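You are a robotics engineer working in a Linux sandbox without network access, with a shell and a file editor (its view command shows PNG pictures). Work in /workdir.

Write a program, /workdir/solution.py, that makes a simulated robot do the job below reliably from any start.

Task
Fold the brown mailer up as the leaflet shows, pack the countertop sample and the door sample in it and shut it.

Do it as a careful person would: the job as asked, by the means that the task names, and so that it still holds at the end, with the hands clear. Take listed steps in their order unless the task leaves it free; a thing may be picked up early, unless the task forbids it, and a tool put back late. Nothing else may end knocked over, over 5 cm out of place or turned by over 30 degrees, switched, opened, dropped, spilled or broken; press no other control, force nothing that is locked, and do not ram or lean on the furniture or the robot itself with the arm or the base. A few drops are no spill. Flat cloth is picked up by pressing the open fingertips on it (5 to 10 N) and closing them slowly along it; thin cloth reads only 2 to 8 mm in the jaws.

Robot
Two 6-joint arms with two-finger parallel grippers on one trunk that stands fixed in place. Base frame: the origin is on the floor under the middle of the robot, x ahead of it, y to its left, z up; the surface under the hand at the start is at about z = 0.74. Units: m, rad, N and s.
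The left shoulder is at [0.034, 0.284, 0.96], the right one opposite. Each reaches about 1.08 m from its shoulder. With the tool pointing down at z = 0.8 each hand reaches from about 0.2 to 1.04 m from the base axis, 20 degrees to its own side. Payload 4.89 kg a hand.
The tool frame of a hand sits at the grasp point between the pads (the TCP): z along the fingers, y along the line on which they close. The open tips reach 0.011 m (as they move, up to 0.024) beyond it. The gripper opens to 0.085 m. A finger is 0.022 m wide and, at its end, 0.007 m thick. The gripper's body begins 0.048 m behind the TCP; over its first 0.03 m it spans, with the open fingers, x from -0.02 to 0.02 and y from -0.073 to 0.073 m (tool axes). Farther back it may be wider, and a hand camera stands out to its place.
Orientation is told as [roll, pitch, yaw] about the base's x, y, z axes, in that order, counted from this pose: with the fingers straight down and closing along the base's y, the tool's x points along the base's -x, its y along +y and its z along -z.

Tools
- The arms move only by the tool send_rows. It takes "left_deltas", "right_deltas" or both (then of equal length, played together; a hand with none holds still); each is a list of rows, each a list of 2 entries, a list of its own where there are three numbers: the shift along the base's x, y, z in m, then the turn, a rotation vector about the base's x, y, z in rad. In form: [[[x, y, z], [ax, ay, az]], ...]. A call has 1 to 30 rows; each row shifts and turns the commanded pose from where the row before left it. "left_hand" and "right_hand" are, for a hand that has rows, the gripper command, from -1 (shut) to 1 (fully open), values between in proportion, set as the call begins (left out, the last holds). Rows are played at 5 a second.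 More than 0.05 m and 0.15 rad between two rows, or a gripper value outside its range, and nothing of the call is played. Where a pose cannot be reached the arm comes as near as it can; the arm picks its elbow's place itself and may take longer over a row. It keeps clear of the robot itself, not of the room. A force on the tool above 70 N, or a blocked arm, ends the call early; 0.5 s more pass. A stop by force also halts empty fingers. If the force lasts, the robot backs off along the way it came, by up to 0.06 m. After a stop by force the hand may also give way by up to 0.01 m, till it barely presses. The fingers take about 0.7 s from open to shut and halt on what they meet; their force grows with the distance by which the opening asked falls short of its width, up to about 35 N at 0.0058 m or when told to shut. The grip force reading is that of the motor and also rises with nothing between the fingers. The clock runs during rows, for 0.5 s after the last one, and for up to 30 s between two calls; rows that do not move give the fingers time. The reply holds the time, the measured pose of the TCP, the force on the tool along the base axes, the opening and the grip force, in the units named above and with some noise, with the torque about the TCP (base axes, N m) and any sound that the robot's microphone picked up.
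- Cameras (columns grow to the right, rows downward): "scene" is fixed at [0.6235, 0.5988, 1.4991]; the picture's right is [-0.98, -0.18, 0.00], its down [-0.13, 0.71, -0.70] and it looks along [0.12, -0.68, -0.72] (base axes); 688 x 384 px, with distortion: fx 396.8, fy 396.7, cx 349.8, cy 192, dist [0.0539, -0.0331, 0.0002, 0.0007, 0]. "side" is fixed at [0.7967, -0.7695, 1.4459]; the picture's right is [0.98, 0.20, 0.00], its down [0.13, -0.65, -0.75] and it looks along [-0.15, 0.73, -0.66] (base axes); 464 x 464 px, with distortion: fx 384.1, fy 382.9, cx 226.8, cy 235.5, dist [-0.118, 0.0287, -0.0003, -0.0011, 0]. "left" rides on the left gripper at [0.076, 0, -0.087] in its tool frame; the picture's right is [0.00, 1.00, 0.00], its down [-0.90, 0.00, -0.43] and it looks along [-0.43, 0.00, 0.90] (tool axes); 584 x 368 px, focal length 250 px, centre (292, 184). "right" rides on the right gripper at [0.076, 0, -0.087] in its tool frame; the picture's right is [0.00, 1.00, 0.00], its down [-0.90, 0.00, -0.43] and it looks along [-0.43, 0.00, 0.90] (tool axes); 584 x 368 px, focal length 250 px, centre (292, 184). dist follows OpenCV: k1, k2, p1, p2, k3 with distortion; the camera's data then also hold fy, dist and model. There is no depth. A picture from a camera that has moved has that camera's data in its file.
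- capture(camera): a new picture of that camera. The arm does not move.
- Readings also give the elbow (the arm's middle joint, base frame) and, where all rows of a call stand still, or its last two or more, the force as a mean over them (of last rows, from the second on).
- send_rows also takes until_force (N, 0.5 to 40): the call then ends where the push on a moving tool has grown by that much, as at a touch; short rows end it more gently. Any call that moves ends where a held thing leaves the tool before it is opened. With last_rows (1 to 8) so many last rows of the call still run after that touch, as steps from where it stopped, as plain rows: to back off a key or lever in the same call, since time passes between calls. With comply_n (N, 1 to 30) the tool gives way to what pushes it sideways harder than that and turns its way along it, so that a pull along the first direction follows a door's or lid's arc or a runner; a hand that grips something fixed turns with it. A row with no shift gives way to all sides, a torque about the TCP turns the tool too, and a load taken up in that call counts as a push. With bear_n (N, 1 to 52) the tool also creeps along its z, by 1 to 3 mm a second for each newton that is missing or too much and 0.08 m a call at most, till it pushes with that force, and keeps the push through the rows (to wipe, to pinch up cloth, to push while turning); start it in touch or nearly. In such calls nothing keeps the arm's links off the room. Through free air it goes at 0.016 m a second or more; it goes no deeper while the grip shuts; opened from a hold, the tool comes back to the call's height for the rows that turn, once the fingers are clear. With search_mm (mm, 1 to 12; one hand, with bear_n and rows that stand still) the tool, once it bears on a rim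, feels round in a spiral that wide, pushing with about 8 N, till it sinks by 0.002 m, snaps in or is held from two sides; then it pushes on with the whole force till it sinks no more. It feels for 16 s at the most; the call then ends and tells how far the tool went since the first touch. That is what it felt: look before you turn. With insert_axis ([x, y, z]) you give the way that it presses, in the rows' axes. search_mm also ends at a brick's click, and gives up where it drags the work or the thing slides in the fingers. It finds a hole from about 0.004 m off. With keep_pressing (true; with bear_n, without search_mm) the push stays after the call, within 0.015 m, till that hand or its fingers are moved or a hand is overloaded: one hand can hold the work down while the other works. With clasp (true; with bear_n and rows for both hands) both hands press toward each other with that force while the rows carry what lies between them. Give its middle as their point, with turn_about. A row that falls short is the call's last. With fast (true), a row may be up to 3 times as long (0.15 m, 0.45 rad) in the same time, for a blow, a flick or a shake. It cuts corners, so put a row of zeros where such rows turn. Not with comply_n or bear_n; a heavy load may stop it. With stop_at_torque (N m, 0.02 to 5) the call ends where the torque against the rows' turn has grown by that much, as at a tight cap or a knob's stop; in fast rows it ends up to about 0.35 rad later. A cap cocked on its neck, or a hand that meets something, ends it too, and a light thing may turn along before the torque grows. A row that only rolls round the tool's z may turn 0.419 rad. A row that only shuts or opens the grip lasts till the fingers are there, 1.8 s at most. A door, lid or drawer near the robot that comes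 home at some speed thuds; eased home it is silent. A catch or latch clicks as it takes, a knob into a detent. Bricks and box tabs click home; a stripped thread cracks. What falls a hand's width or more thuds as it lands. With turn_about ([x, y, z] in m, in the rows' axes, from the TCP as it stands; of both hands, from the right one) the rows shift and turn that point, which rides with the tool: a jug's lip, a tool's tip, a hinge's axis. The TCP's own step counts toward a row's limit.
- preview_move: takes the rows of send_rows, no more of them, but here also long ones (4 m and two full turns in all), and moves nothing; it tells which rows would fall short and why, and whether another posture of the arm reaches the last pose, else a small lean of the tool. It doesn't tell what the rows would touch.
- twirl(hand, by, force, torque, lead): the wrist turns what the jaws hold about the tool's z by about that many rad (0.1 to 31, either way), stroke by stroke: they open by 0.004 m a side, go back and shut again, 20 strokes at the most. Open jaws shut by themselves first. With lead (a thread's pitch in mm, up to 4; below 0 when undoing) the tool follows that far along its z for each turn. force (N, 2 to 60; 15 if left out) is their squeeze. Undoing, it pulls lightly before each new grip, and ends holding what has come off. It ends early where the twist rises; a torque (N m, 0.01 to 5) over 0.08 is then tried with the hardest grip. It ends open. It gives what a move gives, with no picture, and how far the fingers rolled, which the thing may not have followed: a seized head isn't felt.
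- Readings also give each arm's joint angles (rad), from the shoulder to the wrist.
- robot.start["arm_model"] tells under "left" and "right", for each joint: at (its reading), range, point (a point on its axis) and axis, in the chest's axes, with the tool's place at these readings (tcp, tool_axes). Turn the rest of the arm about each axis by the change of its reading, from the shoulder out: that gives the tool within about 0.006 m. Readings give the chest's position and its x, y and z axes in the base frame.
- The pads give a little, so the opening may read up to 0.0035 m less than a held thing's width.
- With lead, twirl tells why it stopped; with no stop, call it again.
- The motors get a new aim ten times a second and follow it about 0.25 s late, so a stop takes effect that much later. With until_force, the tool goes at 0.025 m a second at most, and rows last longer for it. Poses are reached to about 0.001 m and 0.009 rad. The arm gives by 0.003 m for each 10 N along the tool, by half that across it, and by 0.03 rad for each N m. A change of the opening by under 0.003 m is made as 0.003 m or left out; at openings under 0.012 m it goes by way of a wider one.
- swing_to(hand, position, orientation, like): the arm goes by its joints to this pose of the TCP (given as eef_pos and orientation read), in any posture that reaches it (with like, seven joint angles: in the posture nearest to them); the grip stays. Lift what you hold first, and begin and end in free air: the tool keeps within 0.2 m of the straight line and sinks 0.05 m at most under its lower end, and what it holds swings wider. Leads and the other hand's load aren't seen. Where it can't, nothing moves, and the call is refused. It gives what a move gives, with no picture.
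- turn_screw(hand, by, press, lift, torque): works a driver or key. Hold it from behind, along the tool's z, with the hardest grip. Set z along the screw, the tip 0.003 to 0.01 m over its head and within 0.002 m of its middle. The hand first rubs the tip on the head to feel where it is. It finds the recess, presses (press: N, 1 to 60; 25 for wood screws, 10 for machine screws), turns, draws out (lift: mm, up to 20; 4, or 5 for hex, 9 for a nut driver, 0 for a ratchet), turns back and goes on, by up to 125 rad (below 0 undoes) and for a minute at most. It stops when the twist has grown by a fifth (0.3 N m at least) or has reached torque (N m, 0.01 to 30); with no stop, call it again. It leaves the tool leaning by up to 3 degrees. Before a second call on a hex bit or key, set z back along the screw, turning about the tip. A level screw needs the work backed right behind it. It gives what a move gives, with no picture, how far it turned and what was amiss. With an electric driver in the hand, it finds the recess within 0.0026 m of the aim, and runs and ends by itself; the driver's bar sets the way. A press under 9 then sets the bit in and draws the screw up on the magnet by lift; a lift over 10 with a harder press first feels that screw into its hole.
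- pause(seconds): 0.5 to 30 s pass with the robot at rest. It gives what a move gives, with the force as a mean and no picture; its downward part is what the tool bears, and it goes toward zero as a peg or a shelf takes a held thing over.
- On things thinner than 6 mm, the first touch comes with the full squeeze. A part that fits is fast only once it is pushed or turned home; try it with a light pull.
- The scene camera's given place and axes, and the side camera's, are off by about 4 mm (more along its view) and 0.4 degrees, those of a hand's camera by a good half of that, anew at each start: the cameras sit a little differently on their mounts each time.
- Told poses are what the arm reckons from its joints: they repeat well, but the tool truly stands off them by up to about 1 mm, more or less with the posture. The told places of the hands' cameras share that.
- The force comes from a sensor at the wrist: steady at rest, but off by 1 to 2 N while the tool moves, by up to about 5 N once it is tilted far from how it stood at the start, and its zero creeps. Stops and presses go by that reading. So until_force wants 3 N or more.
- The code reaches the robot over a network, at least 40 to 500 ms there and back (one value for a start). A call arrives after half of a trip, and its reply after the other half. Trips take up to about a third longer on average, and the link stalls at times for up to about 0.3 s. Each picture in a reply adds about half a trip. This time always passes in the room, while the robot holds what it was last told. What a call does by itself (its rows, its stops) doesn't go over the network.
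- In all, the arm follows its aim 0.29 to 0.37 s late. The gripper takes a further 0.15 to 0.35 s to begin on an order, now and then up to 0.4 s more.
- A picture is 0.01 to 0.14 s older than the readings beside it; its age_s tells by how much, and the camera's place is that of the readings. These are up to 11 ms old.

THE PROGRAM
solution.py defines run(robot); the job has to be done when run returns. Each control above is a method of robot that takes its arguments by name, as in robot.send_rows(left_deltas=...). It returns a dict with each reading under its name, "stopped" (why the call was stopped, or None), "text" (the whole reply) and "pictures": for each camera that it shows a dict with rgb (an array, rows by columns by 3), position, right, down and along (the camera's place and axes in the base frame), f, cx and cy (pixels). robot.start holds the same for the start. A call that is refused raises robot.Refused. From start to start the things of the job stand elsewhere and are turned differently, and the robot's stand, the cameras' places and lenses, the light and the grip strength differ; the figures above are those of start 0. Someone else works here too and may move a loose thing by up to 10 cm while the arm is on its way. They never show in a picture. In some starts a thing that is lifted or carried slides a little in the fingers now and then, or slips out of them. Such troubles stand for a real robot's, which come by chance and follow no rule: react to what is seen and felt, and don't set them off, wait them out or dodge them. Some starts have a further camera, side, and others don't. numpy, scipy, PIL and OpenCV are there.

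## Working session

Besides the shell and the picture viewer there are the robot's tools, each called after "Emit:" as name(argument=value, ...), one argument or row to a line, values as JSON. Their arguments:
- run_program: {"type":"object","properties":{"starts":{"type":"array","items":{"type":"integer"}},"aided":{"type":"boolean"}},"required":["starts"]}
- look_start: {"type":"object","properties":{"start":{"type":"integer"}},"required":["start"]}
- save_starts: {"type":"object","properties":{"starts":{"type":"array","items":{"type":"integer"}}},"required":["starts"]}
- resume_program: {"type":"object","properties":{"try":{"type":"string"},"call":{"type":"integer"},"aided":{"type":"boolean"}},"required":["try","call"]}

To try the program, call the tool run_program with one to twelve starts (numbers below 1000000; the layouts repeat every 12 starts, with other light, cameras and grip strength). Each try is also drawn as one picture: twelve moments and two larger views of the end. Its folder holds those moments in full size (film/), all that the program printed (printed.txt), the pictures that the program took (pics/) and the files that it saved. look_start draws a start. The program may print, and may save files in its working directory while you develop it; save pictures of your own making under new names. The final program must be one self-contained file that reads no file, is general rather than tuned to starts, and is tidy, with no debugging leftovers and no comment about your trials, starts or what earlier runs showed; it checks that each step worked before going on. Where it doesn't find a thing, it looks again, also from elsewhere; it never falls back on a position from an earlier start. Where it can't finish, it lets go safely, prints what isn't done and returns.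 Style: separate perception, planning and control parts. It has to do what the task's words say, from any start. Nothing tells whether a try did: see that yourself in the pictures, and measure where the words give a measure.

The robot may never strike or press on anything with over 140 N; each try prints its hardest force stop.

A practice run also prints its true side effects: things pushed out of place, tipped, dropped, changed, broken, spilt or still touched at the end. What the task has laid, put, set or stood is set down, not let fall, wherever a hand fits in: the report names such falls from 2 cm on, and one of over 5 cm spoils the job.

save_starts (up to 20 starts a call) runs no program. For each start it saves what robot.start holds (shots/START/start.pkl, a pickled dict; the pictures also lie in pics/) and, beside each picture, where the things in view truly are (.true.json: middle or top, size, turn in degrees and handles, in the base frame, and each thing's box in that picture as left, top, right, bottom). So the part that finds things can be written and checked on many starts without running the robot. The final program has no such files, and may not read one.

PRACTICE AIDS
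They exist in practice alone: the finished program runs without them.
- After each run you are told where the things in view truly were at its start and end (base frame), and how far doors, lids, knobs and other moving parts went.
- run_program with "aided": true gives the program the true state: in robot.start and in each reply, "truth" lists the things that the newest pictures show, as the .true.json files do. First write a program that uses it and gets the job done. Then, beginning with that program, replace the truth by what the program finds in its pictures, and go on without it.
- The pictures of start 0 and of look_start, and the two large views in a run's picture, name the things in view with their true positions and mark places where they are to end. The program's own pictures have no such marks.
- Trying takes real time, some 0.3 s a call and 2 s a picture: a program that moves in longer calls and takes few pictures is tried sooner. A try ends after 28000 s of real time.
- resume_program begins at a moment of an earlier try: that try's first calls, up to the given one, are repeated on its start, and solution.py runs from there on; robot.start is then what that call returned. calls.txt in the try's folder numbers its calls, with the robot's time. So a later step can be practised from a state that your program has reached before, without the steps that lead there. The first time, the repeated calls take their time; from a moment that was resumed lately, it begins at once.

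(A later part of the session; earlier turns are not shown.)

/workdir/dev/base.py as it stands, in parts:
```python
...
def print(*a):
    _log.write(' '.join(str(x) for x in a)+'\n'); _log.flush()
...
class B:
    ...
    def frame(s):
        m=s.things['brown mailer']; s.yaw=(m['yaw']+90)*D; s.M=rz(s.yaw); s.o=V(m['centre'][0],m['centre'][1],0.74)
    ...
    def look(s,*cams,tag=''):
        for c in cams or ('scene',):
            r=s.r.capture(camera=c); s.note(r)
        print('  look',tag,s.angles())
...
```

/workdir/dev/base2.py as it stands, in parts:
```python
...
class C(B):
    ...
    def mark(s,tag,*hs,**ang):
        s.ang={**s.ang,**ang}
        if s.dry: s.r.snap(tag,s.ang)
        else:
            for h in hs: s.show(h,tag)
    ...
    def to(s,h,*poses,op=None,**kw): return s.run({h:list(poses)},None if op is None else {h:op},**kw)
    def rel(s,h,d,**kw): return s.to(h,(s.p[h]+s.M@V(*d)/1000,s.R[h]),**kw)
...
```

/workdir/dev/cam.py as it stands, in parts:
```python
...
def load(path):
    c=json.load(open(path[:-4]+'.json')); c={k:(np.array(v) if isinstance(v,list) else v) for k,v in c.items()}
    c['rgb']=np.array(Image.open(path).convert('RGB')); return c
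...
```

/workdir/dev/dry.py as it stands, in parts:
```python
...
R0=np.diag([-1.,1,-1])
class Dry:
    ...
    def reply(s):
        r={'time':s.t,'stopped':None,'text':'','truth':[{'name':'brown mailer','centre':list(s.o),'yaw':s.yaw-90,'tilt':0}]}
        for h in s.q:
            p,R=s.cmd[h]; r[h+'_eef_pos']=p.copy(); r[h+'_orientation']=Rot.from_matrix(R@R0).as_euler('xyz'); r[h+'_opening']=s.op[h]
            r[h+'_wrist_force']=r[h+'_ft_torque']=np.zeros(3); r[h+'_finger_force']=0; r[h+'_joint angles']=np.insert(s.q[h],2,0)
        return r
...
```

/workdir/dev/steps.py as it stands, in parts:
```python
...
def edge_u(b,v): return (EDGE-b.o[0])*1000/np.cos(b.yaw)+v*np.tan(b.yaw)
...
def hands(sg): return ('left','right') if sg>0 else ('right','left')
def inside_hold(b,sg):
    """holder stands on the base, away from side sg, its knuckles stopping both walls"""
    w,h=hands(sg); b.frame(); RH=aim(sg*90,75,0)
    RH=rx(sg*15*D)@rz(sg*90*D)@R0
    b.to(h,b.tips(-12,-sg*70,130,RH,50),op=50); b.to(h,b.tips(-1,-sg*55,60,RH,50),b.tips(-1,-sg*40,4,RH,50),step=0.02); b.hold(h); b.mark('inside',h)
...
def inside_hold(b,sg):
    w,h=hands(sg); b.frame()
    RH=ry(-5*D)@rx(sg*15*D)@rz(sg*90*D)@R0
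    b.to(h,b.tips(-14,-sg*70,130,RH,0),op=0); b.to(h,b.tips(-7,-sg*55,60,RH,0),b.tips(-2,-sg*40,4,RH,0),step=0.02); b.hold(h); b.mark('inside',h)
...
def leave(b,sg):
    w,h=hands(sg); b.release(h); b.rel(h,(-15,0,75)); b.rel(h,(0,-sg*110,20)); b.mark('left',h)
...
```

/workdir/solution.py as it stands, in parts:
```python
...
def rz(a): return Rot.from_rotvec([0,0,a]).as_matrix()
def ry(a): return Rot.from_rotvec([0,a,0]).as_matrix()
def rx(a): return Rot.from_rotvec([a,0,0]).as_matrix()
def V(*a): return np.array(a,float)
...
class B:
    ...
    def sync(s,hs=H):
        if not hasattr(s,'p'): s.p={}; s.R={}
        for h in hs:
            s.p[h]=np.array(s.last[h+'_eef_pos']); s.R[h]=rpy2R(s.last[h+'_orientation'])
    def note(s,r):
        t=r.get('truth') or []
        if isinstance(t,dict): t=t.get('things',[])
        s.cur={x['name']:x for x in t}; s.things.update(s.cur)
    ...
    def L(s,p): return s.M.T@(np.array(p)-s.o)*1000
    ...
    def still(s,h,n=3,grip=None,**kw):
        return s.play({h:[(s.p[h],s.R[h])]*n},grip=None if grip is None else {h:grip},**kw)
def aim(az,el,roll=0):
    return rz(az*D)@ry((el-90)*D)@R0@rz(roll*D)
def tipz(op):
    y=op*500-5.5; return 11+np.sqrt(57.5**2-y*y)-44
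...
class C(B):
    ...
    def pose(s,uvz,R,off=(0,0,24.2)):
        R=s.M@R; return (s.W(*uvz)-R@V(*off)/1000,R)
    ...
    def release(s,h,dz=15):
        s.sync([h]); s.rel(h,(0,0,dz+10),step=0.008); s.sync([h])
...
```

```bash
cd /workdir; ./lg; ls runs/027*/pics | tail
```

```text
/workdir/runs/027_start5 159 314.2 s capture
 look Bw=86 Fw=86 LBe=90 LFe=90 Liw=41 Low=90 Lwt=97 RBe=87 RFe=88 | [0.593, 0.107, 0.741] -90.0 t0
deep t=307.4 l tcp=[-5.6 82.2 30. ] F=[ 0. -0.1 3.8] op=0.0353 Bw=86 Fw=86 LBe=90 LFe=90 Liw=58 Low=90 Lwt=99 RBe=87 RFe=88 | [0.594, 0.105, 0.741] -90.0 t0
 ['left_finger_force: 1.4', 'right_finger_force: 0.0']
 look Bw=86 Fw=86 LBe=90 LFe=90 Liw=58 Low=90 Lwt=99 RBe=87 RFe=88 | [0.594, 0.105, 0.741] -90.0 t0
half t=309.9 l tcp=[-5.8 87.8 30. ] F=[ 0.5 -2.3 2.8] op=0.0259 Bw=84 Fw=85 LBe=90 LFe=90 Liw=78 Low=90 Lwt=86 RBe=86 RFe=88 | [0.594, 0.108, 0.741] -90.0 t0
 ['left_finger_force: 11.1', 'right_finger_force: 0.1']
 look Bw=84 Fw=85 LBe=90 LFe=90 Liw=79 Low=90 Lwt=86 RBe=86 RFe=88 | [0.594, 0.108, 0.741] -90.0 t0
sq t=312.2 l tcp=[-5.7 94.4 30. ] F=[-0.8 -2.3 3.4] op=0.0092 Bw=84 Fw=85 LBe=90 LFe=90 Liw=109 Low=90 Lwt=71 RBe=86 RFe=88 | [0.594, 0.106, 0.742] -90.0 t0
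 ['left_finger_force: 18.8', 'right_finger_force: 0.1']
sq2 t=313.8 l tcp=[-5.7 94.4 30. ] F=[-0.8 -2.3 3.4] op=0.0092 Bw=84 Fw=85 LBe=90 LFe=90 Liw=109 Low=90 Lwt=71 RBe=86 RFe=88 | [0.594, 0.106, 0.742] -90.0 t0
 ['left_mean force: [-0.55, -2.33, 3.44]', 'left_finger_force: 18.6', 'right_mean force: [-0.28, 0.23, 0.62]', 'right_finger_force: 0.1']
 look Bw=84 Fw=85 LBe=90 LFe=90 Liw=109 Low=90 Lwt=71 RBe=86 RFe=88 | [0.594, 0.106, 0.742] -90.0 t0
188_scene.json
188_scene.png
191_right.json
191_right.png
193_right.json
193_right.png
196_right.json
196_right.png
```

```bash
cd /workdir; python3 -c "
import cv2,numpy as np
a=[cv2.imread('runs/027_start5/pics/%s_right.png'%n) for n in ('193','196')]
cv2.imwrite('v/t.png',np.hstack([cv2.resize(x[20:300,120:470],None,fx=2,fy=2,interpolation=cv2.INTER_CUBIC) for x in a]))"
```

```text
(no output)
```

View /workdir/v/t.png

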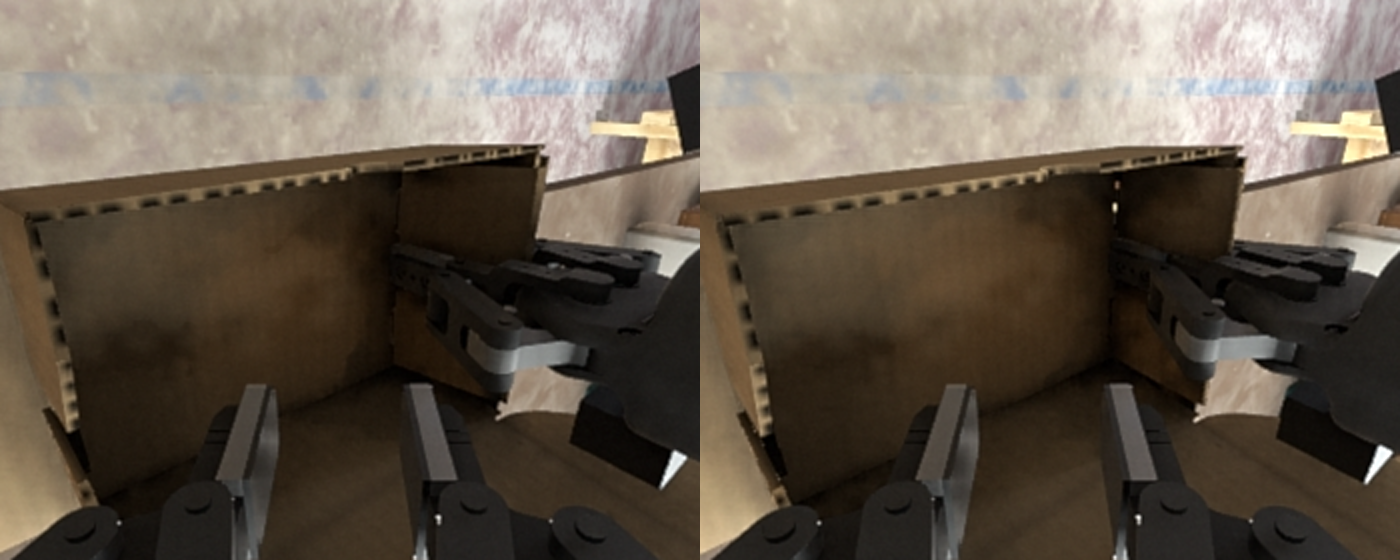

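```bash
cd /workdir; cat > dev/e13.py <<'E'
EDGE=0.566
def snd(b):
    print('   ',[l for l in b.last['text'].split('\n') if not l.split(':')[0].replace('left_','').replace('right_','') in ('eef_pos','orientation','wrist_force','ft_torque','opening','joint angles','elbow','chest position','chest axes','time','mean force') and 'allow a turn' not in l])
def run(robot):
    b=C(robot); b.look('scene'); b.frame(); sg=1; w='left'
    for k in range(4):
        b.rel(w,(0,0,-2.5),step=0.001); b.mark('down',w); snd(b)
    b.look('right')
    b.rel(w,(0,0,8),step=0.003); b.mark('up',w); snd(b)
    b.to(w,*[(b.p[w],b.R[w])]*4,op=25); b.mark('open',w); snd(b); b.look('right')
E
./mk e13
```

```text
(no output)
```

Emit:
resume_program(
  try="027_start5",
  call=158,
  aided=true,
)

```text
start 5: the program ran to its end; ended at 326 s after 9 calls; force stops 0; side effects: none; picture: runs/028_start5/film.png
truly, at the start (base frame, m): brown mailer middle [0.743, 0.166, 0.741], turned -92.0 degrees; countertop sample middle [0.886, -0.089, 0.749], turned 101.0 degrees; brown mailer inside top [0.747, 0.166, 0.743], turned -92.0 degrees; door sample middle [0.8, -0.234, 0.749], turned -53.0 degrees; brown mailer left front ear middle [0.656, 0.292, 0.741], turned to -0.0 degrees (shut 90.0, open 0.0); brown mailer front wall middle [0.65, 0.17, 0.741], turned to 0.0 degrees (shut 90.0, open 0.0); brown mailer left outer wall middle [0.748, 0.297, 0.741], turned to 0.0 degrees (shut 90.0, open 0.0); brown mailer left wall top middle [0.75, 0.333, 0.741], turned to 0.0 degrees (shut 90.0, open 0.0); filter bowl middle [0.74, -0.5, 0.846], turned -90.0 degrees; brown mailer left inner wall middle [0.751, 0.368, 0.741], turned to 0.0 degrees (shut 90.0, open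 0.0); brown mailer right front ear middle [0.646, 0.047, 0.741], turned to -0.0 degrees (shut 90.0, open 0.0); brown mailer right inner wall middle [0.735, -0.036, 0.741], turned to 0.0 degrees (shut 90.0, open 0.0); white insert cup middle [0.645, 0.51, 0.773], turned -92.0 degrees; brown mailer left back ear middle [0.841, 0.285, 0.741], turned to 0.0 degrees (shut 90.0, open 0.0); brown mailer right outer wall middle [0.738, 0.035, 0.741], turned to 0.0 degrees (shut 90.0, open 0.0); brown mailer back wall middle [0.837, 0.162, 0.741], turned to -0.0 degrees (shut 90.0, open 0.0)
truly, at the end (base frame, m): brown mailer middle [0.594, 0.106, 0.741], turned -90.0 degrees; countertop sample middle [0.886, -0.089, 0.749], turned 101.0 degrees; brown mailer inside top [0.598, 0.106, 0.743], turned -90.0 degrees; door sample middle [0.8, -0.234, 0.749], turned -53.0 degrees; brown mailer left outer wall middle [0.594, 0.205, 0.774], turned to 89.6 degrees (shut 90.0, open 0.0); brown mailer left inner wall middle [0.594, 0.198, 0.776], turned to 98.0 degrees (shut 90.0, open 0.0); brown mailer left front ear middle [0.559, 0.201, 0.774], turned to 89.5 degrees (shut 90.0, open 0.0); brown mailer left wall top middle [0.594, 0.201, 0.807], turned to 81.3 degrees (shut 90.0, open 0.0); brown mailer left back ear middle [0.629, 0.201, 0.774], turned to 89.5 degrees (shut 90.0, open 0.0); brown mailer right front ear middle [0.559, 0.01, 0.774], turned to 87.9 degrees (shut 90.0, open 0.0); brown mailer lid middle [0.661, 0.106, 0.866], turned to 0.3 degrees (shut 90.0, open 0.0); brown mailer right lid wing middle [0.662, -0.005, 0.867], turned to 0.2 degrees (shut 90.0, open 0.0); brown mailer right back ear middle [0.63, 0.01, 0.774], turned to 86.3 degrees (shut 90.0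, open 0.0); brown mailer front wall middle [0.531, 0.106, 0.774], turned to 87.4 degrees (shut 90.0, open 0.0); brown mailer back wall middle [0.657, 0.106, 0.774], turned to 87.3 degrees (shut 90.0, open 0.0); brown mailer left lid wing middle [0.661, 0.218, 0.867], turned to 1.2 degrees (shut 90.0, open 0.0)
truly, parts that move: brown mailer left front ear turns from 90 (shut) to 0 (open) degrees: -0 at the start, -0 to 90.5 on the way, 89.5 at the end; brown mailer front wall turns from 90 (shut) to 0 (open) degrees: 0 at the start, 0 to 87.4 on the way, 87.4 at the end; brown mailer left outer wall turns from 90 (shut) to 0 (open) degrees: 0 at the start, 0 to 90.3 on the way, 89.6 at the end; brown mailer left wall top turns from 90 (shut) to 0 (open) degrees: 0 at the start, 0 to 98.7 on the way, 81.3 at the end; brown mailer left inner wall turns from 90 (shut) to 0 (open) degrees: 0 at the start, 0 to 109.3 on the way, 98 at the end; brown mailer right front ear turns from 90 (shut) to 0 (open) degrees: -0 at the start, -0 to 88.4 on the way, 87.9 at the end; brown mailer right inner wall turns from 90 (shut) to 0 (open) degrees: 0 at the start, 0 to 0 on the way, 0 at the end; brown mailer left back ear turns from 90 (shut) to 0 (open) degrees: 0 at the start, 0 to 89.6 on the way, 89.5 at the end
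```

```bash
cd /workdir; ./lg
```

```text
/workdir/runs/028_start5 167 325.4 s capture
 look Bw=84 Fw=85 LBe=90 LFe=90 Liw=109 Low=90 Lwt=71 RBe=86 RFe=88 | [0.594, 0.106, 0.742] -90.0 t0
down t=316.0 l tcp=[-6.6 95.4 29.9] F=[-1.9 -1.7 8.6] op=0.0092 Bw=84 Fw=85 LBe=90 LFe=90 Liw=109 Low=90 Lwt=71 RBe=86 RFe=88 | [0.594, 0.106, 0.742] -90.0 t0
 ['left_finger_force: 18.4', 'right_finger_force: 0.0']
down t=317.6 l tcp=[-6.6 95.5 29.9] F=[-3. -1.2 13.4] op=0.0092 Bw=84 Fw=85 LBe=90 LFe=90 Liw=109 Low=90 Lwt=71 RBe=86 RFe=88 | [0.594, 0.106, 0.742] -90.0 t0
 ['left_finger_force: 18.5', 'right_finger_force: 0.1']
down t=319.2 l tcp=[-6.5 95.5 29.7] F=[-4.1 -0.8 18.2] op=0.0092 Bw=84 Fw=85 LBe=90 LFe=90 Liw=108 Low=90 Lwt=72 RBe=86 RFe=88 | [0.594, 0.106, 0.742] -90.0 t0
 ['left_finger_force: 18.9', 'right_finger_force: 0.0']
down t=320.8 l tcp=[-6.7 95.4 28.8] F=[-5.5 -0.7 22.9] op=0.0092 Bw=84 Fw=85 LBe=90 LFe=90 Liw=100 Low=90 Lwt=80 RBe=86 RFe=88 | [0.594, 0.106, 0.742] -90.0 t0
 ['left_finger_force: 19.6', 'right_finger_force: 0.0', 'heard: click, click']
 look Bw=86 Fw=87 LBe=90 LFe=90 Liw=99 Low=90 Lwt=81 RBe=86 RFe=88 | [0.594, 0.106, 0.742] -90.0 t0
up t=322.9 l tcp=[-6.5 95.4 28.7] F=[-0.2 -1.7 3.5] op=0.0092 Bw=87 Fw=87 LBe=90 LFe=90 Liw=99 Low=90 Lwt=81 RBe=86 RFe=88 | [0.594, 0.106, 0.741] -90.0 t0
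 ['left_finger_force: 18.7', 'right_finger_force: 0.1']
open t=325.1 l tcp=[-6.4 95.4 27.7] F=[ 0.3 -0.6 0.2] op=0.0252 Bw=87 Fw=87 LBe=90 LFe=90 Liw=98 Low=90 Lwt=81 RBe=86 RFe=88 | [0.594, 0.106, 0.741] -90.0 t0
 ['left_finger_force: 0.0', 'right_finger_force: 0.1']
 look Bw=87 Fw=87 LBe=90 LFe=90 Liw=98 Low=90 Lwt=81 RBe=86 RFe=88 | [0.594, 0.106, 0.741] -90.0 t0
```

```bash
cd /workdir
cat >> dev/steps.py <<'E'
def snd(b):
    if not b.dry: print('   ',[l for l in b.last['text'].split('\n') if l.startswith('heard')])
def side(b,sg):
    w,h=hands(sg); S='L' if sg>0 else 'R'; op=46
    def upper(P,R):
        y=R[:,1]*(1 if R[1,1]*sg<0 else -1)
        return b.pose(V(*P)-y*(op/2+3.5),R,(0,0,tipz(op/1000)))
    def lift(a):
        R=aim(-sg*np.interp(a,[35,80],[72,90]),np.interp(a,[60,90],[22,15]),-sg*90); r=np.interp(a,[0,90],[117,112])
        return upper((np.interp(a,[35,85],[edge_u(b,sg*225)-22,-3]),sg*(98+r*np.cos(a*D)+4*np.sin(a*D)),1.4+r*np.sin(a*D)-4*np.cos(a*D)),R)
    p,R=lift(-10)
    b.to(w,(p+b.M@V(-0.035,0,0.12),R),op=op); b.to(w,(p+b.M@V(-0.035,0,0),R)); b.to(w,(p,R),step=0.02); b.mark('under side',w)
    b.to(w,*[lift(a) for a in np.linspace(0,88,9)]); b.mark('roll 0',w,**{S+'ow':90})
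    def Rw(el): return aim(-sg*90,el,-sg*90)
    def fold(v,z): return upper((-3,sg*v,z),Rw(max(15,np.arcsin(min(1,(102-v)/49.5))/D)))
    for g,pts in((45,[(93,111),(85,108),(77,102),(70,96)]),(70,[(65,89),(61,81)])):
        b.to(w,*[fold(*p) for p in pts],ast=0.09); b.mark('roll %d'%g,w,**{S+'wt':min(g,90),S+'iw':max(g-90,0)})
    leave(b,sg)
    b.to(w,*[fold(*p) for p in ((58,70),(56,60),(54,50),(53,36))],ast=0.09,step=0.008); b.mark('roll 130',w,**{S+'wt':90,S+'iw':40})
    b.to(w,b.pose((-3,sg*79,24),Rw(90),(0,0,22)),step=0.01); b.mark('down',w,**{S+'wt':72,S+'iw':72})
    b.to(w,b.pose((0,sg*82,7),Rw(90),(0,0,23)),op=36,step=0.004); b.mark('deep',w)
    b.to(w,b.pose((0,sg*88,7),Rw(90),(0,0,23)),op=24,step=0.002); b.mark('half',w)
    b.to(w,b.pose((0,sg*94,7),Rw(90),(0,0,24)),op=0,step=0.002); b.mark('squeeze',w,**{S+'wt':90,S+'iw':90})
    b.still(w,10,bear_n=30); b.sync([w]); b.mark('pressed',w); snd(b)
    b.to(w,*[(b.p[w],b.R[w])]*3,op=28); b.sync([w]); b.rel(w,(0,0,90)); b.mark('rolled',w)
E
cat > dev/e13.py <<'E'
EDGE=0.566
def run(robot):
    b=C(robot); b.look('scene'); b.frame(); b.ang=dict(Bw=87,Fw=87,LBe=90,RBe=88,LFe=90,RFe=88,Low=90,Lwt=90,Liw=90); b.mark('0')
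    b.run({'left':[(b.p['left']+V(0,0,0.1),b.R['left'])],'right':[(b.p['right']+V(0,-0.08,0.06),b.R['right'])]})
    inside_hold(b,-1); side(b,-1); b.look('scene','side')
E
./mk e13; python3 dev/dry.py solution.py 0.594 0.106 0 0.566
```

```text
0              arms 9000             own 9000 body 9000 table  999 ik 0.000 dq 0.00 q5 1.6 1.6 q6 0.2 -0.1  
inside         arms  153 grip-grip   own  100 body  192 table   42 ik 0.000 dq 0.13 q5 1.6 0.9 q6 0.3 0.1  l:Lwt=3 l:Liw=2
under side     arms  147 grip-grip   own  100 body   90 table   42 ik 0.000 dq 0.29 q5 1.6 0.4 q6 0.3 0.4  r:Riw=5
roll 0         arms   73 grip-grip   own  100 body  127 table   42 ik 0.000 dq 0.22 q5 1.6 0.3 q6 0.3 0.2  
roll 45        arms   37 grip-grip   own  100 body  215 table   42 ik 0.000 dq 0.10 q5 1.6 0.7 q6 0.3 0.3  r:RBe=6 r:RFe=4 r:Row=2
roll 70        arms   28 grip-grip   own  100 body  215 table   42 ik 0.000 dq 0.07 q5 1.6 1.0 q6 0.3 0.3  r:RBe=4 r:RFe=4 r:Row=2
left           arms   30 grip-grip   own  100 body  192 table   48 ik 0.000 dq 0.09 q5 1.6 1.0 q6 0.1 0.3  l:Lwt=5 l:Liw=4 l:Riw=5
roll 130       arms  126 grip-grip   own  102 body  188 table   65 ik 0.000 dq 0.06 q5 1.6 1.4 q6 0.1 0.5  r:RBe=4 r:RFe=4 r:Row=2
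down           arms  117 lgrip-w3    own  102 body  182 table   62 ik 0.000 dq 0.06 q5 1.6 1.6 q6 0.1 0.5  r:RBe=4 r:RFe=4 r:Row=2
deep           arms  117 lgrip-w3    own  102 body  183 table   46 ik 0.000 dq 0.01 q5 1.6 1.6 q6 0.1 0.5  r:RBe=0 r:RFe=0 r:Row=-1 r:Rwt=-0 r:Riw=-1
half           arms  122 lgrip-w3    own  102 body  187 table   46 ik 0.000 dq 0.00 q5 1.6 1.6 q6 0.1 0.5  r:RBe=-1 r:RFe=-1 r:Row=-1 r:Rwt=0 r:Riw=-1
squeeze        arms  127 lgrip-w3    own  102 body  188 table   46 ik 0.000 dq 0.00 q5 1.6 1.6 q6 0.1 0.5  r:RBe=-1 r:RFe=-1 r:Row=-1
pressed        arms  132 lgrip-w3    own  102 body  189 table   47 ik 0.000 dq 0.00 q5 1.6 1.6 q6 0.1 0.5  r:RBe=-1 r:RFe=-1 r:Row=-1 r:Rwt=-1 r:Riw=-1
rolled         arms  110 grip-grip   own  102 body  172 table   47 ik 0.000 dq 0.09 q5 1.6 1.6 q6 0.1 0.5  
```

Emit:
resume_program(
  try="028_start5",
  call=166,
  aided=true,
)

```text
start 5: the program ran to its end; ended at 374 s after 27 calls; force stops 0; side effects: none; picture: runs/029_start5/film.png
truly, at the start (base frame, m): brown mailer middle [0.743, 0.166, 0.741], turned -92.0 degrees; countertop sample middle [0.886, -0.089, 0.749], turned 101.0 degrees; brown mailer inside top [0.747, 0.166, 0.743], turned -92.0 degrees; door sample middle [0.8, -0.234, 0.749], turned -53.0 degrees; brown mailer left front ear middle [0.656, 0.292, 0.741], turned to -0.0 degrees (shut 90.0, open 0.0); brown mailer front wall middle [0.65, 0.17, 0.741], turned to 0.0 degrees (shut 90.0, open 0.0); brown mailer left outer wall middle [0.748, 0.297, 0.741], turned to 0.0 degrees (shut 90.0, open 0.0); brown mailer left wall top middle [0.75, 0.333, 0.741], turned to 0.0 degrees (shut 90.0, open 0.0); filter bowl middle [0.74, -0.5, 0.846], turned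 -90.0 degrees; brown mailer left inner wall middle [0.751, 0.368, 0.741], turned to 0.0 degrees (shut 90.0, open 0.0); brown mailer right front ear middle [0.646, 0.047, 0.741], turned to -0.0 degrees (shut 90.0, open 0.0); brown mailer right inner wall middle [0.735, -0.036, 0.741], turned to 0.0 degrees (shut 90.0, open 0.0); white insert cup middle [0.645, 0.51, 0.773], turned -92.0 degrees; brown mailer left back ear middle [0.841, 0.285, 0.741], turned to 0.0 degrees (shut 90.0, open 0.0); brown mailer right outer wall middle [0.738, 0.035, 0.741], turned to 0.0 degrees (shut 90.0, open 0.0); brown mailer back wall middle [0.837, 0.162, 0.741], turned to -0.0 degrees (shut 90.0, open 0.0)
truly, at the end (base frame, m): brown mailer middle [0.597, 0.106, 0.741], turned -90.0 degrees; countertop sample middle [0.886, -0.089, 0.749], turned 101.0 degrees; brown mailer inside top [0.601, 0.106, 0.743], turned -90.0 degrees; door sample middle [0.8, -0.234, 0.749], turned -53.0 degrees; brown mailer right wall top middle [0.597, 0.011, 0.807], turned to 77.7 degrees (shut 90.0, open 0.0); brown mailer right inner wall middle [0.597, 0.015, 0.776], turned to 101.5 degrees (shut 90.0, open 0.0); brown mailer right outer wall middle [0.597, 0.008, 0.774], turned to 89.7 degrees (shut 90.0, open 0.0); brown mailer right lid wing middle [0.663, -0.005, 0.867], turned to 0.2 degrees (shut 90.0, open 0.0); brown mailer right front ear middle [0.562, 0.011, 0.774], turned to 89.5 degrees (shut 90.0, open 0.0); brown mailer right back ear middle [0.632, 0.011, 0.774], turned to 89.5 degrees (shut 90.0, open 0.0); brown mailer left lid wing middle [0.662, 0.218, 0.867], turned to 1.2 degrees (shut 90.0, open 0.0); brown mailer left wall top middle [0.597, 0.202, 0.807], turned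 to 81.4 degrees (shut 90.0, open 0.0); brown mailer lid middle [0.663, 0.107, 0.866], turned to 0.2 degrees (shut 90.0, open 0.0); brown mailer left outer wall middle [0.597, 0.205, 0.774], turned to 89.6 degrees (shut 90.0, open 0.0); brown mailer left inner wall middle [0.597, 0.198, 0.776], turned to 97.9 degrees (shut 90.0, open 0.0); brown mailer left front ear middle [0.561, 0.202, 0.774], turned to 89.5 degrees (shut 90.0, open 0.0)
truly, parts that move: brown mailer left front ear turns from 90 (shut) to 0 (open) degrees: -0 at the start, -0 to 89.6 on the way, 89.5 at the end; brown mailer front wall turns from 90 (shut) to 0 (open) degrees: 0 at the start, 0 to 87.9 on the way, 87.8 at the end; brown mailer left outer wall turns from 90 (shut) to 0 (open) degrees: 0 at the start, 0 to 90 on the way, 89.6 at the end; brown mailer left wall top turns from 90 (shut) to 0 (open) degrees: 0 at the start, 0 to 81.4 on the way, 81.4 at the end; brown mailer left inner wall turns from 90 (shut) to 0 (open) degrees: 0 at the start, 0 to 109.2 on the way, 97.9 at the end; brown mailer right front ear turns from 90 (shut) to 0 (open) degrees: -0 at the start, -0 to 90.1 on the way, 89.5 at the end; brown mailer right inner wall turns from 90 (shut) to 0 (open) degrees: 0 at the start, 0 to 108 on the way, 101.5 at the end; brown mailer left back ear turns from 90 (shut) to 0 (open) degrees: 0 at the start, 0 to 89.6 on the way, 89.5 at the end
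```

```bash
cd /workdir; ./lg
```

```text
/workdir/runs/029_start5 193 374.0 s capture
 look Bw=87 Fw=87 LBe=90 LFe=90 Liw=98 Low=90 Lwt=81 RBe=86 RFe=88 | [0.594, 0.106, 0.741] -90.0 t0
inside t=337.8 l tcp=[ 1. 32. 26.5] F=[ 0.2 -0.2 28.7] op=0.0360 Bw=88 Fw=88 LBe=90 LFe=90 Liw=98 Low=90 Lwt=81 RBe=86 RFe=88 | [0.594, 0.106, 0.741] -90.0 t0
under side t=342.8 r tcp=[ -59.9 -241.4 -38.9] F=[-0.4 0.9 0.4] op=0.0464 Bw=88 Fw=88 LBe=90 LFe=90 Liw=98 Low=90 Lwt=81 RFe=88 | [0.594, 0.106, 0.741] -90.0 t0
roll 0 t=345.6 r tcp=[ -2.9 -134.1 93.7] F=[-0.5 0.6 1.1] op=0.0464 Bw=88 Fw=88 LBe=90 LFe=90 Liw=98 Low=90 Lwt=81 RBe=89 RFe=89 Riw=5 Row=83 Rwt=5 | [0.594, 0.106, 0.741] -90.0 t0
roll 45 t=347.7 r tcp=[ -3.3 -104.5 91.3] F=[-0.5 -1.6 3.3] op=0.0468 Bw=88 Fw=88 LBe=90 LFe=90 Liw=98 Low=90 Lwt=81 RBe=90 RFe=90 Riw=13 Row=90 Rwt=32 | [0.594, 0.106, 0.741] -90.0 t0
roll 70 t=349.5 r tcp=[ -3. -97.1 89. ] F=[-2.3 -4. 11.3] op=0.0475 Bw=88 Fw=88 LBe=90 LFe=90 Liw=98 Low=90 Lwt=81 RBe=90 RFe=90 Riw=9 Row=90 Rwt=54 | [0.594, 0.106, 0.741] -90.0 t0
STOP stopped in row 4 (left hand): the held thing left the tool; the comman
left t=355.6 l tcp=[-14.1 142.1 146.3] F=[ 0.4 -0.9 -0.2] op=0.0353 Fw=88 LFe=90 Liw=98 Low=90 Lwt=81 RBe=90 RFe=90 Riw=9 Row=90 Rwt=61 | [0.595, 0.106, 0.741] -90.0 t0
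roll 130 t=358.2 r tcp=[ -2.9 -82.9 56.1] F=[-0.4 0.5 3.4] op=0.0468 Bw=88 Fw=88 LFe=90 Liw=98 Low=90 Lwt=81 RBe=90 RFe=90 Riw=30 Row=90 Rwt=100 | [0.594, 0.107, 0.741] -90.0 t0
down t=359.6 r tcp=[ -3.1 -79.6 47.6] F=[0. 0.5 2.6] op=0.0468 Bw=88 Fw=88 LFe=90 Liw=98 Low=90 Lwt=81 RBe=90 RFe=90 Riw=40 Row=90 Rwt=100 | [0.594, 0.107, 0.741] -90.0 t0
deep t=361.6 r tcp=[ -0.1 -82.4 31.6] F=[-0.2 1. 2.7] op=0.0360 Bw=88 Fw=88 LFe=90 Liw=98 Low=90 Lwt=81 RBe=90 RFe=90 Riw=56 Row=90 Rwt=99 | [0.596, 0.107, 0.741] -90.0 t0
half t=364.3 r tcp=[ 0.5 -89.2 31. ] F=[-0.4 0.2 0.7] op=0.0281 Bw=88 Fw=88 LFe=90 Liw=98 Low=90 Lwt=81 RBe=90 RFe=90 Riw=81 Row=89 Rwt=82 | [0.596, 0.104, 0.742] -90.0 t0
squeeze t=366.1 r tcp=[ 0.4 -94.6 31.6] F=[-0.6 0.5 0.2] op=0.0092 Bw=88 Fw=88 LFe=90 Liw=98 Low=90 Lwt=81 RBe=90 RFe=90 Riw=108 Row=90 Rwt=72 | [0.596, 0.107, 0.742] -90.0 t0
pressed t=369.1 r tcp=[ 0.7 -94.5 31.2] F=[-4.2 -3. 27.1] op=0.0092 Bw=88 Fw=88 LFe=90 Liw=98 Low=90 Lwt=81 RBe=90 RFe=90 Riw=105 Row=90 Rwt=75 | [0.597, 0.107, 0.742] -90.0 t0
 []
rolled t=373.1 r tcp=[ 0.2 -94.4 107.5] F=[-0.6 0.1 -0.3] op=0.0281 LBe=90 LFe=90 Liw=98 Low=90 Lwt=81 RBe=90 RFe=90 Riw=102 Row=90 Rwt=78 | [0.597, 0.106, 0.741] -90.0 t0
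 look LBe=90 LFe=90 Liw=98 Low=90 Lwt=81 RBe=90 RFe=90 Riw=102 Row=90 Rwt=78 | [0.597, 0.106, 0.741] -90.0 t0
```

```bash
cd /workdir; cat > dev/e13.py <<'E'
EDGE=0.566
def run(robot):
    b=C(robot); b.look('scene'); b.frame()
    for sg in (-1,1):
        w,h=hands(sg); R=aim(-sg*90,90,-sg*90)
        b.run({w:[b.pose((5,sg*93,90),R)],h:[b.pose((-10,-sg*170,130),R0)]},{w:0,h:0})
        b.to(w,b.pose((5,sg*93,72),R),step=0.01); b.mark('over',w)
        for N in (10,20,30,40):
            b.still(w,8,bear_n=N); b.sync([w]); b.mark('pressed %d'%N,w); snd(b)
        b.release(w); b.mark('up',w)
E
./mk e13; python3 dev/dry.py solution.py 0.594 0.106 0 0.566 | cut -c1-100 | sort -k3 | head -3
```

```text
pressed 10     arms  151 grip-grip   own  103 body  180 table  112 ik 0.000 dq 0.00 q5 1.6 1.6 q6 0.
pressed 20     arms  151 grip-grip   own  103 body  180 table  112 ik 0.000 dq 0.00 q5 1.6 1.6 q6 0.
pressed 30     arms  151 grip-grip   own  103 body  180 table  112 ik 0.000 dq 0.00 q5 1.6 1.6 q6 0.
```

Emit:
resume_program(
  try="029_start5",
  call=191,
  aided=true,
)

```text
start 5: the program ran to its end; ended at 406 s after 15 calls; force stops 0; side effects: none; picture: runs/030_start5/film.png
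truly, at the start (base frame, m): brown mailer middle [0.743, 0.166, 0.741], turned -92.0 degrees; countertop sample middle [0.886, -0.089, 0.749], turned 101.0 degrees; brown mailer inside top [0.747, 0.166, 0.743], turned -92.0 degrees; door sample middle [0.8, -0.234, 0.749], turned -53.0 degrees; brown mailer left front ear middle [0.656, 0.292, 0.741], turned to -0.0 degrees (shut 90.0, open 0.0); brown mailer front wall middle [0.65, 0.17, 0.741], turned to 0.0 degrees (shut 90.0, open 0.0); brown mailer left outer wall middle [0.748, 0.297, 0.741], turned to 0.0 degrees (shut 90.0, open 0.0); brown mailer left wall top middle [0.75, 0.333, 0.741], turned to 0.0 degrees (shut 90.0, open 0.0); filter bowl middle [0.74, -0.5, 0.846], turned -90.0 degrees; brown mailer left inner wall middle [0.751, 0.368, 0.741], turned to 0.0 degrees (shut 90.0, open 0.0); brown mailer right front ear middle [0.646, 0.047, 0.741], turned to -0.0 degrees (shut 90.0, open 0.0); brown mailer right inner wall middle [0.735, -0.036, 0.741], turned to 0.0 degrees (shut 90.0, open 0.0); white insert cup middle [0.645, 0.51, 0.773], turned -92.0 degrees; brown mailer left back ear middle [0.841, 0.285, 0.741], turned to 0.0 degrees (shut 90.0, open 0.0); brown mailer right outer wall middle [0.738, 0.035, 0.741], turned to 0.0 degrees (shut 90.0, open 0.0); brown mailer back wall middle [0.837, 0.162, 0.741], turned to -0.0 degrees (shut 90.0, open 0.0)
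truly, at the end (base frame, m): brown mailer middle [0.598, 0.107, 0.741], turned -90.0 degrees; countertop sample middle [0.886, -0.089, 0.749], turned 101.0 degrees; brown mailer inside top [0.602, 0.107, 0.743], turned -90.0 degrees; door sample middle [0.8, -0.234, 0.749], turned -53.0 degrees; brown mailer left wall top middle [0.598, 0.202, 0.806], turned to 93.3 degrees (shut 90.0, open 0.0); brown mailer left inner wall middle [0.598, 0.198, 0.774], turned to 86.0 degrees (shut 90.0, open 0.0); brown mailer left outer wall middle [0.598, 0.205, 0.774], turned to 89.6 degrees (shut 90.0, open 0.0); brown mailer left lid wing middle [0.66, 0.218, 0.867], turned to 1.2 degrees (shut 90.0, open 0.0); brown mailer left back ear middle [0.632, 0.202, 0.773], turned to 89.5 degrees (shut 90.0, open 0.0); brown mailer left front ear middle [0.563, 0.202, 0.773], turned to 89.5 degrees (shut 90.0, open 0.0); brown mailer right lid wing middle [0.66, -0.004, 0.867], turned to 0.2 degrees (shut 90.0, open 0.0); brown mailer lid middle [0.66, 0.107, 0.866], turned to 0.2 degrees (shut 90.0, open 0.0); brown mailer right wall top middle [0.598, 0.012, 0.806], turned to 93.1 degrees (shut 90.0, open 0.0); brown mailer back wall middle [0.66, 0.107, 0.774], turned to 89.4 degrees (shut 90.0, open 0.0); brown mailer front wall middle [0.536, 0.107, 0.774], turned to 89.4 degrees (shut 90.0, open 0.0); brown mailer right outer wall middle [0.598, 0.008, 0.774], turned to 89.6 degrees (shut 90.0, open 0.0)
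truly, parts that move: brown mailer left front ear turns from 90 (shut) to 0 (open) degrees: -0 at the start, -0 to 89.7 on the way, 89.5 at the end; brown mailer front wall turns from 90 (shut) to 0 (open) degrees: 0 at the start, 0 to 89.4 on the way, 89.4 at the end; brown mailer left outer wall turns from 90 (shut) to 0 (open) degrees: 0 at the start, 0 to 90.2 on the way, 89.6 at the end; brown mailer left wall top turns from 90 (shut) to 0 (open) degrees: 0 at the start, 0 to 94.4 on the way, 93.3 at the end; brown mailer left inner wall turns from 90 (shut) to 0 (open) degrees: 0 at the start, 0 to 98 on the way, 86 at the end; brown mailer right front ear turns from 90 (shut) to 0 (open) degrees: -0 at the start, -0 to 90.1 on the way, 89.5 at the end; brown mailer right inner wall turns from 90 (shut) to 0 (open) degrees: 0 at the start, 0 to 108 on the way, 86.3 at the end; brown mailer left back ear turns from 90 (shut) to 0 (open) degrees: 0 at the start, 0 to 89.7 on the way, 89.5 at the end
```

```bash
cd /workdir; ./lg | sed -E 's/ [LR][BF]e=(89|90)//g'
```

```text
/workdir/runs/030_start5 206 405.9 s send_rows
 look Liw=98 Low=90 Lwt=81 Riw=102 Row=90 Rwt=78 | [0.597, 0.106, 0.741] -90.0 t0
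over t=376.6 r tcp=[ 4.7 -93.2 96.2] F=[-0.6 0.3 0.5] op=0.0000 Bw=88 Fw=88 Low=90 Lwt=81 Riw=102 Row=90 Rwt=78 | [0.597, 0.106, 0.741] -90.0 t0
pressed 10 t=379.2 r tcp=[ 4.5 -92.5 92.7] F=[-3.6 0.6 8.9] op=0.0000 Bw=89 Fw=89 Low=90 Lwt=82 Riw=98 Row=90 Rwt=82 | [0.597, 0.106, 0.741] -90.0 t0
 ['heard: click, click']
pressed 20 t=381.8 r tcp=[ 4.7 -91.7 91.6] F=[-5.8 -0.1 19.3] op=0.0000 Bw=89 Fw=89 Low=90 Lwt=82 Riw=89 Row=90 Rwt=92 | [0.597, 0.106, 0.741] -90.0 t0
 []
pressed 30 t=384.4 r tcp=[ 4.9 -91.6 91.3] F=[-8.2 -1.7 30.5] op=0.0000 Bw=89 Fw=89 Low=90 Lwt=82 Riw=86 Row=90 Rwt=94 | [0.597, 0.106, 0.741] -90.0 t0
 []
pressed 40 t=387.0 r tcp=[ 5. -91.6 91.2] F=[-8.5 -2.6 40.8] op=0.0000 Bw=89 Fw=89 Low=90 Lwt=82 Riw=86 Row=90 Rwt=94 | [0.597, 0.106, 0.741] -90.0 t0
 []
up t=388.8 r tcp=[ 4.2 -93.3 98. ] F=[-0.4 -0.3 -1. ] op=0.0000 Bw=89 Fw=89 Low=90 Lwt=82 Riw=86 Row=90 Rwt=93 | [0.597, 0.106, 0.741] -90.0 t0
over t=393.6 l tcp=[ 4.8 93. 96.6] F=[-0.4 -0.4 0.1] op=0.0000 Bw=89 Fw=89 Liw=98 Low=90 Lwt=82 Row=90 Rwt=93 | [0.597, 0.106, 0.741] -90.0 t0
pressed 10 t=396.2 l tcp=[ 4.8 92.6 92.2] F=[-2. 0. 9.8] op=0.0000 Bw=89 Fw=89 Liw=98 Low=90 Lwt=82 Row=90 Rwt=93 | [0.597, 0.106, 0.741] -90.0 t0
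 []
pressed 20 t=398.8 l tcp=[ 4.8 92.8 91.4] F=[-3.6 -0.6 18.9] op=0.0000 Bw=89 Fw=89 Liw=90 Low=90 Lwt=90 Row=90 Rwt=93 | [0.597, 0.106, 0.741] -90.0 t0
 []
pressed 30 t=401.5 l tcp=[ 4.9 92.3 90.9] F=[-6.5 -0.7 30.4] op=0.0000 Bw=89 Fw=89 Liw=86 Low=90 Lwt=94 Row=90 Rwt=93 | [0.597, 0.106, 0.742] -90.0 t0
 []
pressed 40 t=404.0 l tcp=[ 5.2 92.2 90.7] F=[-8.9 -0.5 39.7] op=0.0000 Bw=89 Fw=89 Liw=86 Low=90 Lwt=94 Row=90 Rwt=93 | [0.598, 0.106, 0.741] -90.0 t0
 []
up t=405.9 l tcp=[ 4. 93.1 99. ] F=[ 0.1 -0.3 0.3] op=0.0000 Bw=89 Fw=89 Liw=86 Low=90 Lwt=93 Row=90 Rwt=93 | [0.598, 0.107, 0.741] -90.0 t0
```

```bash
cd /workdir
python3 - <<'E'
import json
t=json.load(open('/workdir/shots/5/pics/000_scene.true.json'))
t=t if isinstance(t,list) else t['things']
for x in t:
    if 'mailer' not in x['name']: print({k:v for k,v in x.items() if k not in('box',)})
E
cat >> dev/steps.py <<'E'
def slide_in(b,du=55):
    R=aim(90,90,90); w='right'
    b.run({w:[b.pose((0,-94,90),R)],'left':[b.pose((-10,200,150),R0)]},{w:30,'left':30})
    b.to(w,b.pose((0,-94,12),R)); b.to(w,*[(b.p[w],b.R[w])]*3,op=0); b.rel(w,(du,0,1),step=0.015); b.to(w,*[(b.p[w],b.R[w])]*3,op=30); b.rel(w,(0,0,100))
    if b.dry: b.r.o=b.r.o+b.M@V(du/1000,0,0); b.note(b.r.reply())
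    b.look('scene'); b.frame(); b.mark('slid',w)
def pack(b,name,v,push=0):
    w='right'; T=ry(-12*D)@R0
    t=b.things.get(name,{'centre':[0.85,-0.1,0.749],'yaw':60}); a=((t['yaw']+90-20)%180-90+20)*D; c=V(*t['centre'][:2],0.74); R=rz(a)@T
    at=lambda z:(c+V(0,0,z)-R@V(0,0,0.021),R)
    b.to(w,at(0.12),op=75); b.to(w,at(0.007),step=0.03); b.to(w,*[at(0.007)]*3,op=0); b.op[w]=50; b.mark('gripped',w)
    if b.dry: b.r.op[w]=0.05
    put=lambda z:b.pose((3,v,z),T,(0,0,21))
    b.to(w,at(0.115),step=0.03); b.to(w,put(115)); b.to(w,put(20),step=0.025); b.to(w,put(6),step=0.003,until_force=4); b.sync([w]); b.mark('set',w)
    b.to(w,*[(b.p[w],b.R[w])]*3,op=57); b.rel(w,(0,0,40),step=0.02); b.mark('let go',w)
    if push:
        b.to(w,b.pose((-3,v-42,45),T),op=0); b.to(w,b.pose((-3,v-42,10),T),step=0.02); b.to(w,b.pose((-3,v-34+push,10),T),step=0.008); b.mark('pushed',w); b.rel(w,(0,-8,0))
    b.rel(w,(-10,0,80)); b.look('scene'); b.frame()
    if not b.dry: print(name,b.L(b.things[name]['centre']).round(1),b.things[name]['yaw'])
def lidf(lam): return V(62,0,66.9),ry(-lam*D)
def wings(b,top=93,tilt=48):
    def at(sg,a,lam,back=0):
        o,Q=lidf(lam); Z=rz(sg*a*D); R=Q@Z@rx(-sg*10*D)@rz(-sg*90*D)@R0
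        return b.pose(o+Q@(V(0,sg*86.5,70)+Z@V(0,sg*36,0))-R[:,2]*back,R)
    both=lambda L:{h:[at(sg,*x) for x in L] for h,sg in(('left',1),('right',-1))}
    b.run({h:[(p+V(-0.06,0,0.0),R) for p,R in v] for h,v in both([(0,0,70)]).items()},{h:40 for h in H})
    b.run(both([(0,0,60),(0,0,0)]),step=0.025); b.mark('on wings',*H)
    b.run(both([(0,0,0)]*3),{h:0 for h in H}); b.mark('gripped',*H)
    b.run(both([(a,0,0) for a in np.linspace(0,top,13)[1:]])); b.mark('folded',*H,Llidwg=top,Rlidwg=top)
    b.run(both([(top,l,0) for l in np.linspace(0,tilt,9)[1:]])); b.mark('tilted',*H,lid=tilt)
    b.run(both([(top-3,tilt,0)]*3),{h:14 for h in H}); b.mark('opened',*H,Llidwg=89,Rlidwg=89)
    b.run(both([(top-3,tilt,50)]),step=0.02); b.mark('drawn',*H,lid=40)
    b.run({h:[(b.p[h]+b.M@V(0,sg*0.09,0.01),b.R[h])] for h,sg in(('left',1),('right',-1))}); b.mark('apart',*H)
FORMED=dict(Bw=90,Fw=90,LBe=90,RBe=90,LFe=90,RFe=90,Low=90,Lwt=90,Liw=90,Row=90,Rwt=90,Riw=90)
E
cat > dev/e13.py <<'E'
EDGE=0.566
def run(robot):
    b=C(robot); b.look('scene'); b.frame(); b.ang=FORMED; b.mark('0')
    slide_in(b); pack(b,'countertop sample',22,28); pack(b,'door sample',-22); wings(b)
E
./mk e13; python3 dev/dry.py solution.py 0.598 0.106 0 0.566 set 'on wings' tilted
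```

```text
{'name': 'countertop sample', 'centre': [0.886, -0.089, 0.749], 'size': [0.1, 0.05, 0.019], 'yaw': 101.0, 'tilt': 0, 'foot_top_z': [0.74, 0.759]}
{'name': 'door sample', 'centre': [0.8, -0.234, 0.749], 'size': [0.1, 0.05, 0.019], 'yaw': -53.0, 'tilt': 0, 'foot_top_z': [0.74, 0.759]}
{'name': 'filter bowl', 'centre': [0.74, -0.5, 0.846], 'size': [0.054, 0.054, 0.108], 'yaw': -90.0, 'tilt': 0, 'foot_top_z': [0.792, 0.9]}
{'name': 'white insert cup', 'centre': [0.645, 0.51, 0.773], 'size': [0.052, 0.052, 0.066], 'yaw': -92.0, 'tilt': 0, 'foot_top_z': [0.74, 0.806]}
0              arms 9000             own 9000 body 9000 table  999 ik 0.000 dq 0.00 q5 1.6 1.6 q6 0.2 -0.1  
slid           arms  173 grip-grip   own  103 body  174 table   52 ik 0.000 dq 0.08 q5 1.6 1.6 q6 -0.0 0.4  r:Fw=-1 r:lid=5 r:tuckflap=5 r:RBe=-1 r:RFe=-1 r:Rlidwg=5 r:Row=-1 r:Rwt=-1 r:Riw=-1
gripped        arms  189 grip-grip   own  104 body  201 table   39 ik 0.000 dq 0.16 q5 1.6 1.4 q6 -0.0 -0.9  r:lid=-1 r:tuckflap=0 r:Rlidwg=-1
set            arms   62 grip-grip   own   95 body  163 table   39 ik 0.000 dq 0.19 q5 1.6 1.7 q6 -0.0 0.6  r:lid=-1 r:tuckflap=-18 r:Rlidwg=-1
let go         arms   72 lgrip-w2    own   95 body  176 table   40 ik 0.000 dq 0.02 q5 1.6 1.7 q6 -0.0 0.6  r:Liw=5
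pushed         arms   79 lgrip-w2    own   95 body  176 table   45 ik 0.000 dq 0.14 q5 1.6 1.7 q6 -0.0 0.6  
gripped        arms   86 grip-grip   own   95 body  160 table   39 ik 0.000 dq 0.19 q5 1.6 1.4 q6 -0.0 -0.9  r:lid=-1 r:tuckflap=-17 r:Rlidwg=-1
set            arms  100 grip-grip   own   96 body  167 table   39 ik 0.000 dq 0.18 q5 1.6 1.7 q6 -0.0 0.6  r:lid=-1 r:tuckflap=-6 r:Rlidwg=-1
let go         arms  116 lgrip-w2    own   96 body  179 table   40 ik 0.000 dq 0.02 q5 1.6 1.7 q6 -0.0 0.6  r:Riw=5
on wings       arms   94 grip-grip   own   96 body  161 table  120 ik 0.000 dq 0.15 q5 1.4 1.4 q6 -1.6 -1.2  
gripped        arms  175 grip-grip   own  114 body  224 table  173 ik 0.000 dq 0.00 q5 1.4 1.4 q6 -1.6 -1.2  l:Llidwg=-1 r:Rlidwg=-1
folded         arms   42 grip-grip   own   98 body  181 table  173 ik 0.000 dq 0.15 q5 1.6 1.7 q6 0.2 0.5  
tilted         arms   42 grip-grip   own   66 body  132 table   91 ik 0.000 dq 0.22 q5 1.8 2.1 q6 0.2 0.4  
opened         arms   45 grip-grip   own   67 body  132 table   91 ik 0.000 dq 0.06 q5 1.8 2.1 q6 0.1 0.4  
drawn          arms   45 grip-grip   own   64 body   98 table  100 ik 0.000 dq 0.04 q5 1.8 2.2 q6 0.1 0.4  
apart          arms  105 grip-grip   own   66 body   99 table  144 ik 0.000 dq 0.09 q5 1.6 2.0 q6 0.0 0.3  
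```

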